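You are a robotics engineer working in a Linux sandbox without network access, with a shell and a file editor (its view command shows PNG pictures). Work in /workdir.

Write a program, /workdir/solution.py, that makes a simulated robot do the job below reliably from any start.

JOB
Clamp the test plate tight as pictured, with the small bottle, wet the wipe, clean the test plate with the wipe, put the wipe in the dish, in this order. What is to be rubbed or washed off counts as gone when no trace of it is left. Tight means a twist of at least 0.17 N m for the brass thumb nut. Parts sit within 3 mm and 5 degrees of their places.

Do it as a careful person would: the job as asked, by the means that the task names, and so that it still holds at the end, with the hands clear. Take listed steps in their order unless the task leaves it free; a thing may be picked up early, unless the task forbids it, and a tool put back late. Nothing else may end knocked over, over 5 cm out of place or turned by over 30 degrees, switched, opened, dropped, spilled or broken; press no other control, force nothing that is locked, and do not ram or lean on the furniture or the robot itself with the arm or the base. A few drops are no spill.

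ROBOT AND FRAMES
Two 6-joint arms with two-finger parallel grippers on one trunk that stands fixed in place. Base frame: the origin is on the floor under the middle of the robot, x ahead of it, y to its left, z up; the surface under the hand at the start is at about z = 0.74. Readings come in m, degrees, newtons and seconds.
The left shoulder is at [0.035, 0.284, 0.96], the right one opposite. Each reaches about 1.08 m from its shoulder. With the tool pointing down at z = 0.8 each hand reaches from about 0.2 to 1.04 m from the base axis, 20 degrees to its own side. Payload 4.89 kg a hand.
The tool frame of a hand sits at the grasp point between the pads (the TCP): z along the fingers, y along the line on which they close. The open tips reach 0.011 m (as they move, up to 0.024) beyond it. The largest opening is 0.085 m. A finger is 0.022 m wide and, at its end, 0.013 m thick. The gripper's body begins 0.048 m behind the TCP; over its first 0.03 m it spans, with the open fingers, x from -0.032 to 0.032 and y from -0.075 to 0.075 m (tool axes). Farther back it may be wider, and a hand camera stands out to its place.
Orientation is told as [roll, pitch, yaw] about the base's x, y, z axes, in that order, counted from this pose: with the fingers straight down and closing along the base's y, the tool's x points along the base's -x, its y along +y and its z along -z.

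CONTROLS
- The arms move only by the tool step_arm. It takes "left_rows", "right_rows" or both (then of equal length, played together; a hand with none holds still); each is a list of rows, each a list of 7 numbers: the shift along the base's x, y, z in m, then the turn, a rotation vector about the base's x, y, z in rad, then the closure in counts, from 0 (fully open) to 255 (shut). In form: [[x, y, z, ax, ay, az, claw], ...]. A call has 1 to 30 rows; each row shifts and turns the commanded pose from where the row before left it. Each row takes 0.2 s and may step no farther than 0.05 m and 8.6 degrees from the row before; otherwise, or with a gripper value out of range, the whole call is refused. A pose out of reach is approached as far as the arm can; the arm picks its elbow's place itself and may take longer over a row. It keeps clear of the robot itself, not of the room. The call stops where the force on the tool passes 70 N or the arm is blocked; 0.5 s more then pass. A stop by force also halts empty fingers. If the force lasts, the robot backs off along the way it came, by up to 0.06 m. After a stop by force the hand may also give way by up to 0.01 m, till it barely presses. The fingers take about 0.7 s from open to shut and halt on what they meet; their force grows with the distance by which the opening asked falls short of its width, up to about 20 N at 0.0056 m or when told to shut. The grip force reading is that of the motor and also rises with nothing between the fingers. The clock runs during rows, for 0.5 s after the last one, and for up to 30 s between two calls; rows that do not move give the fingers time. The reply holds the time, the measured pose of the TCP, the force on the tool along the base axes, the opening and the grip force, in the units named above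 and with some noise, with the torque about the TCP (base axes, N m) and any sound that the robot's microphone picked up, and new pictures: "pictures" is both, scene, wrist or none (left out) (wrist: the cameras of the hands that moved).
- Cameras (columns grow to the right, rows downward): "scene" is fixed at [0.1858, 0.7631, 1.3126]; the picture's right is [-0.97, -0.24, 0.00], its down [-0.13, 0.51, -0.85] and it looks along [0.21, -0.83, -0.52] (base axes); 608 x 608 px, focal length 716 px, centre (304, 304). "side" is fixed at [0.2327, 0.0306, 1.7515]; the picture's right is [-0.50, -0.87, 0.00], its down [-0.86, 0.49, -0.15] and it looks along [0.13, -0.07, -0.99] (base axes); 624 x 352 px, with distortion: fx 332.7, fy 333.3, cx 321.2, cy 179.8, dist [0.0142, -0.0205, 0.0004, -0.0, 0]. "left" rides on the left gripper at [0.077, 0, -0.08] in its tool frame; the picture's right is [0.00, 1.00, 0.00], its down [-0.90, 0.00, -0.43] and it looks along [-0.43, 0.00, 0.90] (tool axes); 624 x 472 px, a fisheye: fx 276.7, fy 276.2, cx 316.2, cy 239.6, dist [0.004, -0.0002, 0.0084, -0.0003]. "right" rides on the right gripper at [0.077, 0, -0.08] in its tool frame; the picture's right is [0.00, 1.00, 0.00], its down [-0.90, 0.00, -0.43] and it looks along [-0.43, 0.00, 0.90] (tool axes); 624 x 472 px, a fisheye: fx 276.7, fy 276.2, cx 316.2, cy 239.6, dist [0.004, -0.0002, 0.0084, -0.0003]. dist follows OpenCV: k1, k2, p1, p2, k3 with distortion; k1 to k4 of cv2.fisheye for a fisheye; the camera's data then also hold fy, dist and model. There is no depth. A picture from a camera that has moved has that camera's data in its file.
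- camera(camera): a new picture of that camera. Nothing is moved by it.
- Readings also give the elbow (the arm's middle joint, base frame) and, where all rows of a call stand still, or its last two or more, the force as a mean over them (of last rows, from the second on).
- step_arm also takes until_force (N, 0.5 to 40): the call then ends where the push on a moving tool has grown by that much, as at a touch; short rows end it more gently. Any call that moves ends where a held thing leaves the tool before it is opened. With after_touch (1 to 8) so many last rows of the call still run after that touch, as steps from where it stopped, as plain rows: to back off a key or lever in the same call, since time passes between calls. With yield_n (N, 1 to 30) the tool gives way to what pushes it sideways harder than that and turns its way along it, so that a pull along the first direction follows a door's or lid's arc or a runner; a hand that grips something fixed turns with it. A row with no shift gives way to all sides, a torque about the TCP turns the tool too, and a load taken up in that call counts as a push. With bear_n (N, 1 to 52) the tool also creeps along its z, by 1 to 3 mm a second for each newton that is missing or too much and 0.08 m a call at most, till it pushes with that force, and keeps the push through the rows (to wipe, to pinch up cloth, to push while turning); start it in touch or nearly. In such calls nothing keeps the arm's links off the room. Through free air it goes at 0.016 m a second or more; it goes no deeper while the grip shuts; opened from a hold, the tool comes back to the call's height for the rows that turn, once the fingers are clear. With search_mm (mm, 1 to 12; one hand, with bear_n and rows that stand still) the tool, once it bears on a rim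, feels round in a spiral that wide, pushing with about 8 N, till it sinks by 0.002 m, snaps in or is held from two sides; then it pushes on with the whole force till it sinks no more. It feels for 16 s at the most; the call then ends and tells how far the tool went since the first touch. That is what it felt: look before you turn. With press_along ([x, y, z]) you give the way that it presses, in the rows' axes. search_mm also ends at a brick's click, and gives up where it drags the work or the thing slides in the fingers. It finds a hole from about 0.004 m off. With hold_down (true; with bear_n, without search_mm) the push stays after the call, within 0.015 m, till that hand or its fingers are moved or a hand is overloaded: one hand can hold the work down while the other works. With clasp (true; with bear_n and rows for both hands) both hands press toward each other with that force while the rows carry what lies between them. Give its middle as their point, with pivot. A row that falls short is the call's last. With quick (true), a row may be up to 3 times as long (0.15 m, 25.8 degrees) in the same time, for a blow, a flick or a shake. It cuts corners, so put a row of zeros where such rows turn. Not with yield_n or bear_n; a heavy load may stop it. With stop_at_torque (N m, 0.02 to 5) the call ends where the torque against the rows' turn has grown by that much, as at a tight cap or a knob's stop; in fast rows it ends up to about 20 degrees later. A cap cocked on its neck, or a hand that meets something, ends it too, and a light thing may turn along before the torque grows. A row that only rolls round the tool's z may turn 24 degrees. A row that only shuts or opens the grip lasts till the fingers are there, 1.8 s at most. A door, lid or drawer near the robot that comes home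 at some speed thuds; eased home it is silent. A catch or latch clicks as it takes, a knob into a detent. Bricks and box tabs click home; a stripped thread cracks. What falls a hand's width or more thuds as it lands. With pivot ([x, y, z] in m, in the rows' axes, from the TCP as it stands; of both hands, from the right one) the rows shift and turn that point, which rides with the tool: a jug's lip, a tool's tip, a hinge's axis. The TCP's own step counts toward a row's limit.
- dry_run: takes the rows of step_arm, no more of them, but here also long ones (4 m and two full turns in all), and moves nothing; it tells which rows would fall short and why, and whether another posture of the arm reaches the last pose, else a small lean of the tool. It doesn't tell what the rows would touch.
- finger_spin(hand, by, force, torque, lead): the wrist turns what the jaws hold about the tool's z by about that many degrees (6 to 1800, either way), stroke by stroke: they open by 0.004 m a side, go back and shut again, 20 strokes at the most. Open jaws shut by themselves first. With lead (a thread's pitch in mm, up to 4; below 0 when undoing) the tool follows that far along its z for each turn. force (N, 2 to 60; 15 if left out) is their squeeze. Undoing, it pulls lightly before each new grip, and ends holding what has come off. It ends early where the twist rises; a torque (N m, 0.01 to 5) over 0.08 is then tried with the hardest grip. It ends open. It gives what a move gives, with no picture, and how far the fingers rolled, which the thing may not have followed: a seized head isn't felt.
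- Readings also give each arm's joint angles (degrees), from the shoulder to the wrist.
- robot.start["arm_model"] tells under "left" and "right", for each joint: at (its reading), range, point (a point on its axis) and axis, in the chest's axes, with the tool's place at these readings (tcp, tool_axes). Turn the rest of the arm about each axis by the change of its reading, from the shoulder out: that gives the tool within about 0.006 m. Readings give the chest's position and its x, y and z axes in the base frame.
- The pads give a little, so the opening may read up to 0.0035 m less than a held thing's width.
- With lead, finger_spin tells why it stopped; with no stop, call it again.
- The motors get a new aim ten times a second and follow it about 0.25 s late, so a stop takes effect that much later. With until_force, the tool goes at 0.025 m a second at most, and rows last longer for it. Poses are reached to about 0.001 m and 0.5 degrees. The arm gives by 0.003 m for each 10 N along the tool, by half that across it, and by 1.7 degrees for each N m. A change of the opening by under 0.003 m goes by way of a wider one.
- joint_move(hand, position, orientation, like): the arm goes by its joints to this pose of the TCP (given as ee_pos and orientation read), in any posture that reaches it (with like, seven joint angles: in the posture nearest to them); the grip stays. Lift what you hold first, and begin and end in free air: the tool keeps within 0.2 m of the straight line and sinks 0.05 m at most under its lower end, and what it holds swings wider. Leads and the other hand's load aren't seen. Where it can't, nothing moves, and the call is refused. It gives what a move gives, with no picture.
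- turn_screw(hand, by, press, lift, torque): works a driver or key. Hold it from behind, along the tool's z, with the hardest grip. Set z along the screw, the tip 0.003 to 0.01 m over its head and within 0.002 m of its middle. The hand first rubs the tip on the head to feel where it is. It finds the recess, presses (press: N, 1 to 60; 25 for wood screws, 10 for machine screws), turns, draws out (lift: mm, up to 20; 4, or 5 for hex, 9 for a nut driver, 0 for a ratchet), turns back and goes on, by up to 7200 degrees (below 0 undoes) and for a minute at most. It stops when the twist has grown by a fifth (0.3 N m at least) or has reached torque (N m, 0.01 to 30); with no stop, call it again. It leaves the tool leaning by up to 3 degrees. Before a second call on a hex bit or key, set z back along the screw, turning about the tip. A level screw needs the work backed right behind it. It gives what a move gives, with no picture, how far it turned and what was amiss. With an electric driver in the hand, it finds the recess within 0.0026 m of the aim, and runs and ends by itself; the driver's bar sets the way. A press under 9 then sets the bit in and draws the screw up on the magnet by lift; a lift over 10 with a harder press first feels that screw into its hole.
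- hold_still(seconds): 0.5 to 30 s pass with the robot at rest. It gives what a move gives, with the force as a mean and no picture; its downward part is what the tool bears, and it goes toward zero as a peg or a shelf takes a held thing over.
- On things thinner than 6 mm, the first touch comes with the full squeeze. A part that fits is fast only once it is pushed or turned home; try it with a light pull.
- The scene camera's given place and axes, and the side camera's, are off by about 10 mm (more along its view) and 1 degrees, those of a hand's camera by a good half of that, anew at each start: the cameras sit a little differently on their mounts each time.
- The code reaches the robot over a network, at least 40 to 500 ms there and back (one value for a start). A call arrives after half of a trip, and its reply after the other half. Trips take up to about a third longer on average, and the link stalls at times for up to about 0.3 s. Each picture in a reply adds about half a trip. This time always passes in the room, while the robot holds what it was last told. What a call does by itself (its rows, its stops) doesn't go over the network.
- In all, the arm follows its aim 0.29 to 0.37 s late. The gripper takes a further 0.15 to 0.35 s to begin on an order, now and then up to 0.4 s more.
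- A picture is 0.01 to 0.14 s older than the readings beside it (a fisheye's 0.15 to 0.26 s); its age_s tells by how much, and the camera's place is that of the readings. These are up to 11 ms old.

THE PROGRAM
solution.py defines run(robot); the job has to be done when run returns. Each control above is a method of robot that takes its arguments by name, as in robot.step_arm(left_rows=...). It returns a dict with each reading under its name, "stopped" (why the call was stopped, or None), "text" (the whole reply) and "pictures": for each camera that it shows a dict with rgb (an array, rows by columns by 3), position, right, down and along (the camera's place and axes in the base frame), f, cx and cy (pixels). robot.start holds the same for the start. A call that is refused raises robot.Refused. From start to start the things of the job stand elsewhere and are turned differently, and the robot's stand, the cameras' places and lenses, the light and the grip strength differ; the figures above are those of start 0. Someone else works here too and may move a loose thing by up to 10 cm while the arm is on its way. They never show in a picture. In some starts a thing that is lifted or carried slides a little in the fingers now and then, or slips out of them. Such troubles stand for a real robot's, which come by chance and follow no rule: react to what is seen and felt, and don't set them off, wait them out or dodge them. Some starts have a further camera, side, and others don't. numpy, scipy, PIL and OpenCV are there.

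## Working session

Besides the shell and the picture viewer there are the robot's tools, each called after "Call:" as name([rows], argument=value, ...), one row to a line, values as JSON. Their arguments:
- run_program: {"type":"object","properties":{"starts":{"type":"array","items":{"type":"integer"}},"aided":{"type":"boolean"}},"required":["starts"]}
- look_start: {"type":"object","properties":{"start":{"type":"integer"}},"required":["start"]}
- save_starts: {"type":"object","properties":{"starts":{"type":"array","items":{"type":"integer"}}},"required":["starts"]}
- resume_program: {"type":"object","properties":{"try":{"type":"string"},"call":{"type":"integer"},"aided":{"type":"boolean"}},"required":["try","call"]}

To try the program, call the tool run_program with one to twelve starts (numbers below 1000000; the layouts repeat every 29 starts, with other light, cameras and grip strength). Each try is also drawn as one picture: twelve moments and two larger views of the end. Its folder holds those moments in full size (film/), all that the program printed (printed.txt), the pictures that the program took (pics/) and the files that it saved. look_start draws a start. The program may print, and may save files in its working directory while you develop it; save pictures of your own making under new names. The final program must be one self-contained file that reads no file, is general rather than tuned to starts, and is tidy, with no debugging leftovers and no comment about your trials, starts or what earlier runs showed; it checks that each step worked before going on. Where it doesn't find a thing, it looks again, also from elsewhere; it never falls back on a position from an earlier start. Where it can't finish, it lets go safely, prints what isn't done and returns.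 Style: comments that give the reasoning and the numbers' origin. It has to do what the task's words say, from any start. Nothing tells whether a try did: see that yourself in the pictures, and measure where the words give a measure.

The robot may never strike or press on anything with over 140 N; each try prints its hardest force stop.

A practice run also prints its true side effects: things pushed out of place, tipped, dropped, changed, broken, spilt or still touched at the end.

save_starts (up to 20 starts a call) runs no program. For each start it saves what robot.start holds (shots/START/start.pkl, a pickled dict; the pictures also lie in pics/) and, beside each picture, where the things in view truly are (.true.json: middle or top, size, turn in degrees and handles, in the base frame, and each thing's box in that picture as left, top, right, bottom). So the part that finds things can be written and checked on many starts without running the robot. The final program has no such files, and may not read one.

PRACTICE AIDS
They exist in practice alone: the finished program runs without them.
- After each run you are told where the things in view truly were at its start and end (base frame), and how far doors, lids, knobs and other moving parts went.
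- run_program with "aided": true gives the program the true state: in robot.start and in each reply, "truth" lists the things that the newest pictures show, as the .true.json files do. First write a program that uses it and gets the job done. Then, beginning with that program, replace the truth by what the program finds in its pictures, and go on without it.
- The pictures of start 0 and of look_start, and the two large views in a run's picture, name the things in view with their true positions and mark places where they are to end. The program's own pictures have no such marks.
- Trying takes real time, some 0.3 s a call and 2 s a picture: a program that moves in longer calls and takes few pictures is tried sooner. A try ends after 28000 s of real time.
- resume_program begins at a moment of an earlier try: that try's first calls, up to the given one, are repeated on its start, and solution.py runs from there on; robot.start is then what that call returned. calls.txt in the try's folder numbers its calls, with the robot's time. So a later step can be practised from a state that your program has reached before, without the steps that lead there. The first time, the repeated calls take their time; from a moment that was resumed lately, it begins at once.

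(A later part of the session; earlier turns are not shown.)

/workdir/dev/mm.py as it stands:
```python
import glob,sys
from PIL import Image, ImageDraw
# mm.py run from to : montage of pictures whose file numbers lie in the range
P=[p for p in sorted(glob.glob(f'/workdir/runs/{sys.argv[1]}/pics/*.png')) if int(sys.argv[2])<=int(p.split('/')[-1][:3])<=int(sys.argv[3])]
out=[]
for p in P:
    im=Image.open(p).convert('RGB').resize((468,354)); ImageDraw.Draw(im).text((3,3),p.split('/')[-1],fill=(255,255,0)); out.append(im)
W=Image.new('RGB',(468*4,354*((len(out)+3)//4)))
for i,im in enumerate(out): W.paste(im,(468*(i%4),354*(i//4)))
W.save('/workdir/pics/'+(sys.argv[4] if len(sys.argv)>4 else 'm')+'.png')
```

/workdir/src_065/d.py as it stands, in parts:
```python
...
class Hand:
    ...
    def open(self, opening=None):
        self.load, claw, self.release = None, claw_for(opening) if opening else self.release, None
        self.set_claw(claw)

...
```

View /workdir/pics/m.png

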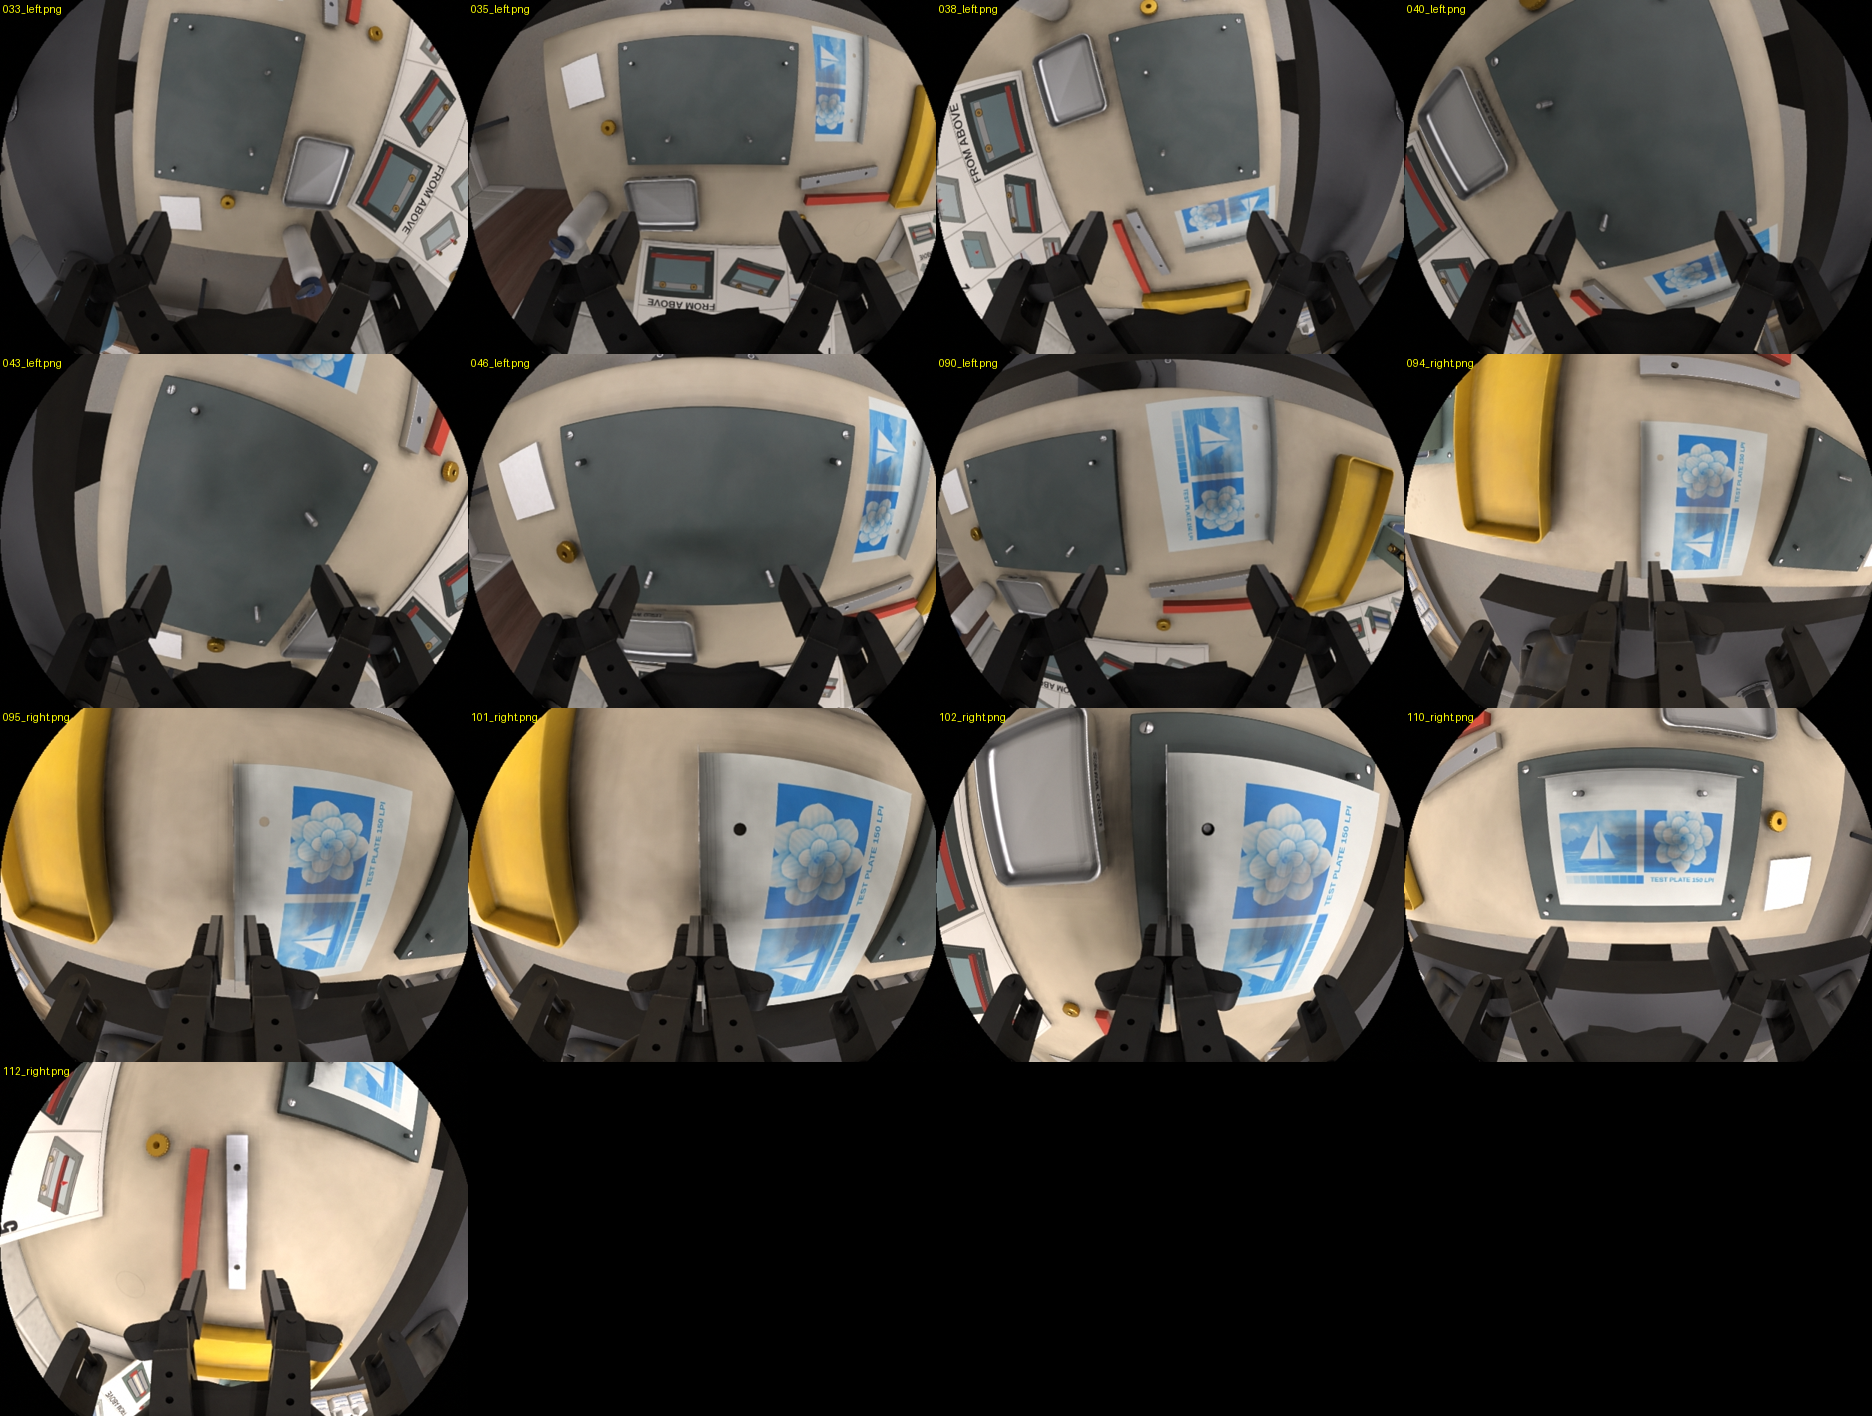

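View /workdir/pics/m2.png

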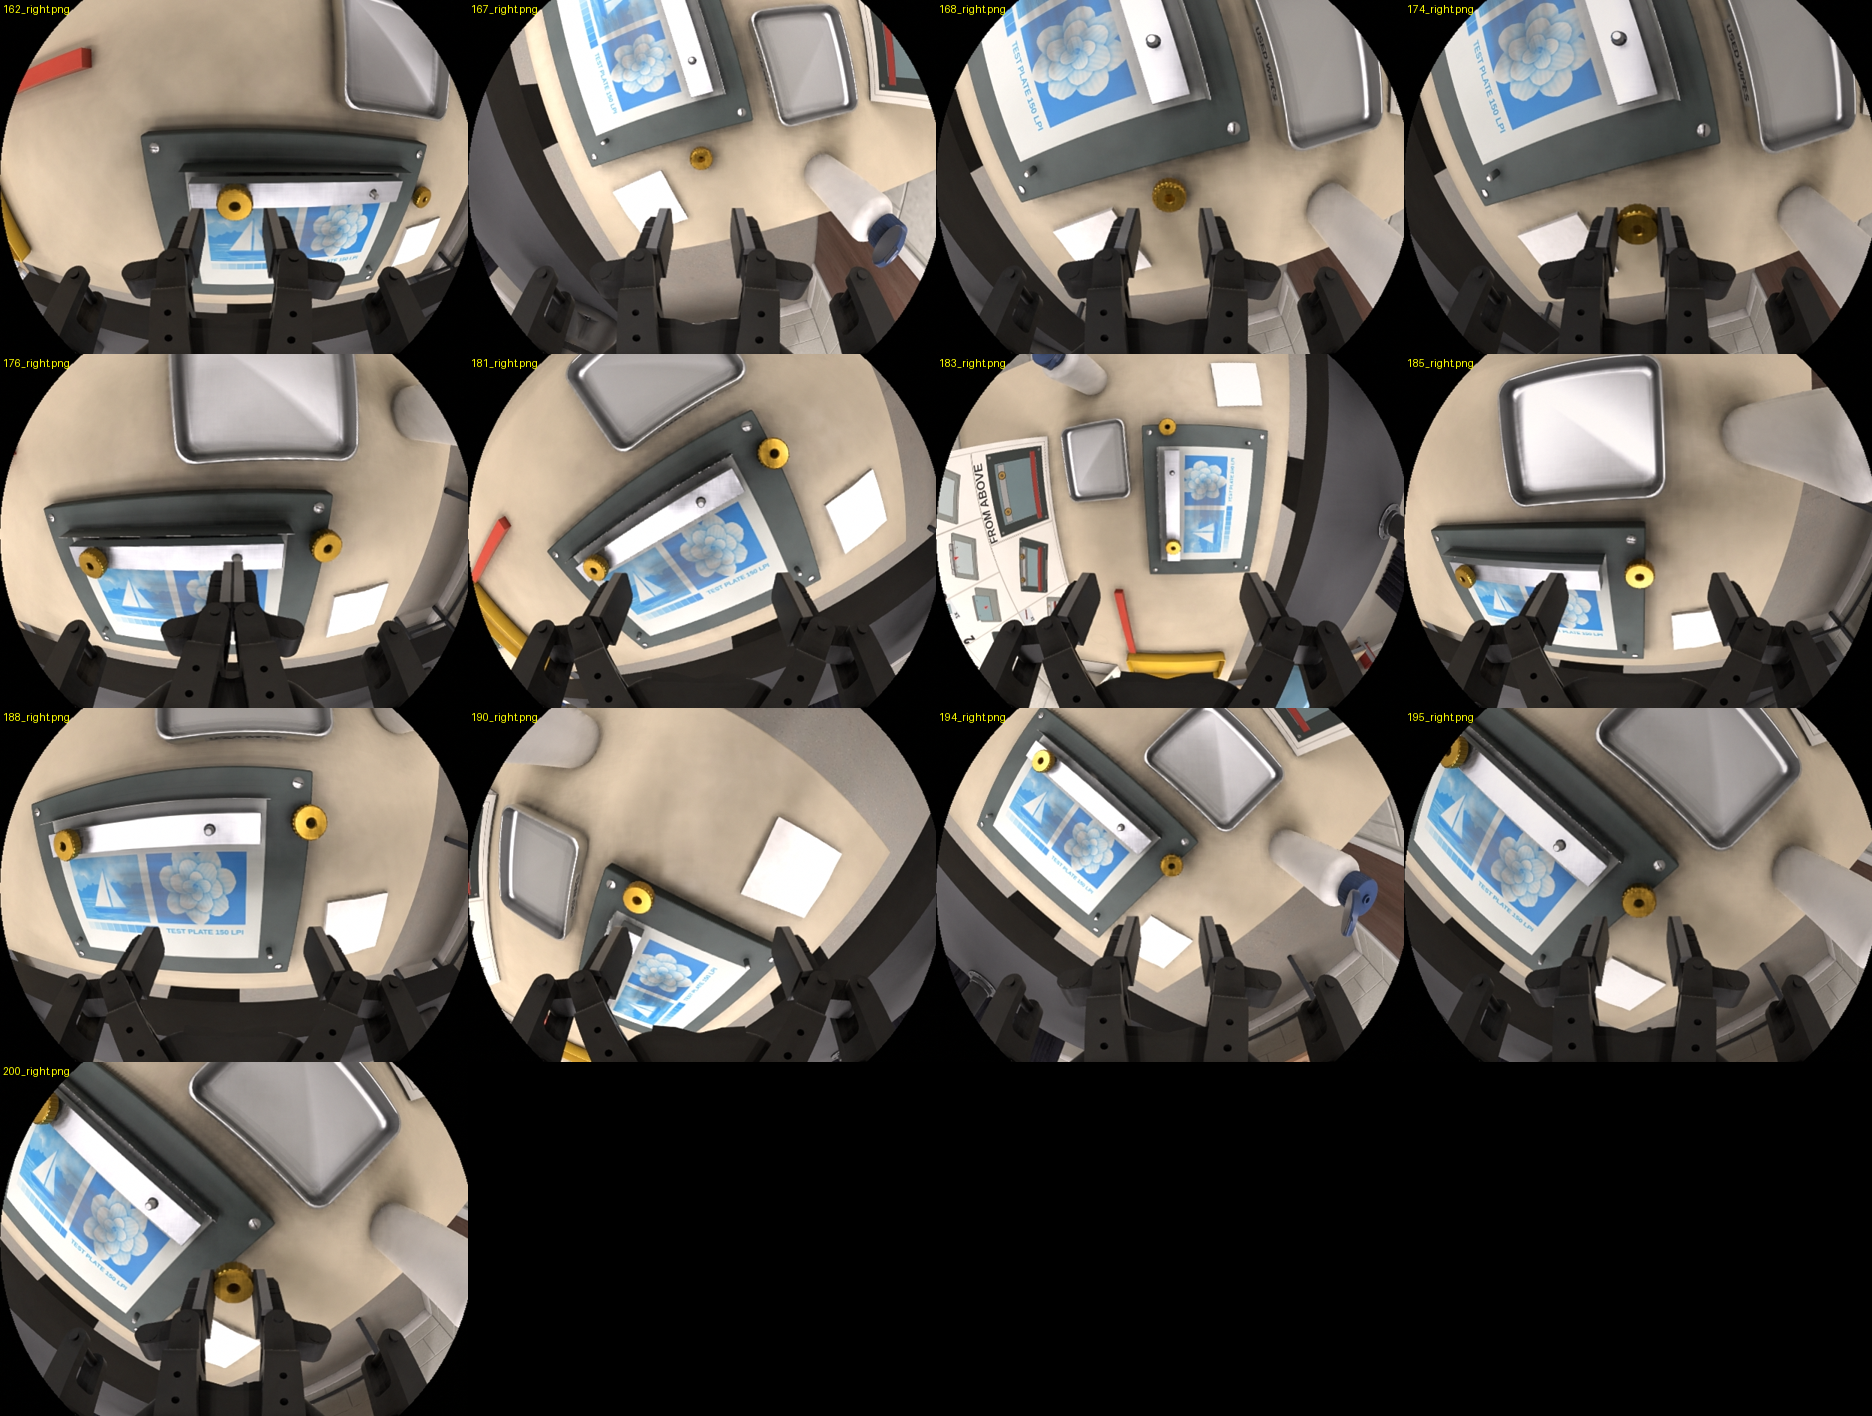

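```bash
cd /workdir; python3 dev/mm.py 065_start511 133 192 m
```

```text
(no output)
```

View /workdir/pics/m.png

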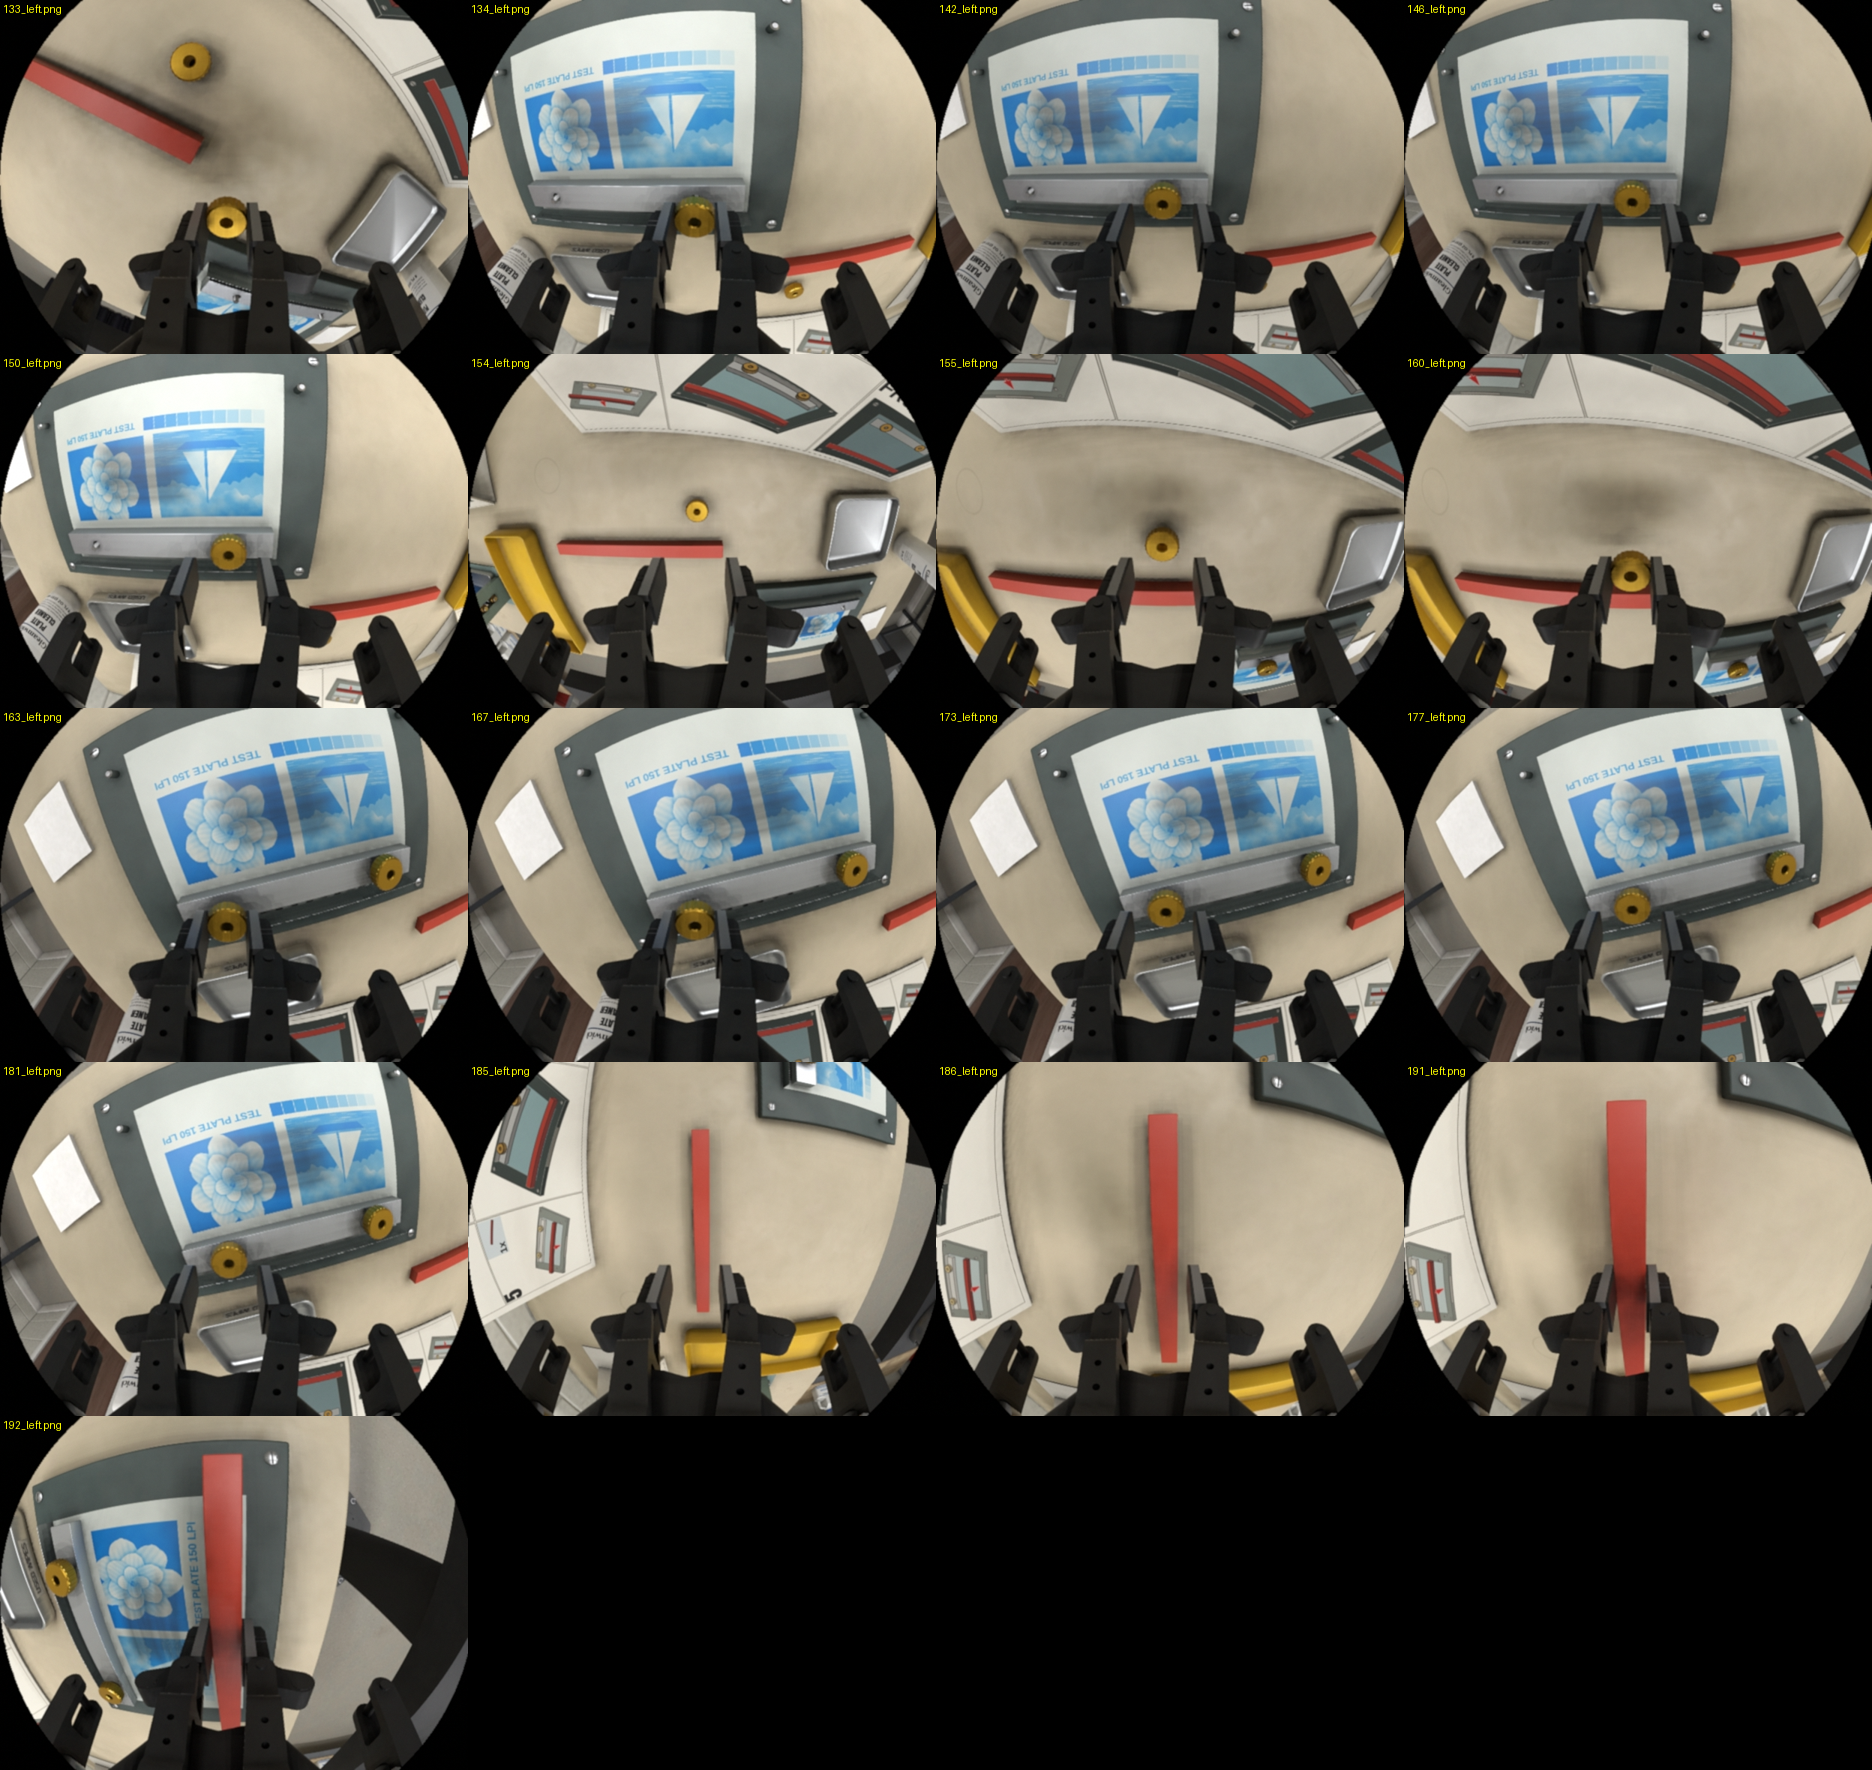

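```bash
cd /workdir; python3 dev/mm.py 065_start511 49 101 m; python3 -c "
from PIL import Image
im=Image.open('/workdir/pics/m.png'); im.resize((im.width*2//3,im.height*2//3)).save('/workdir/pics/m.png')"
```

```text
(no output)
```

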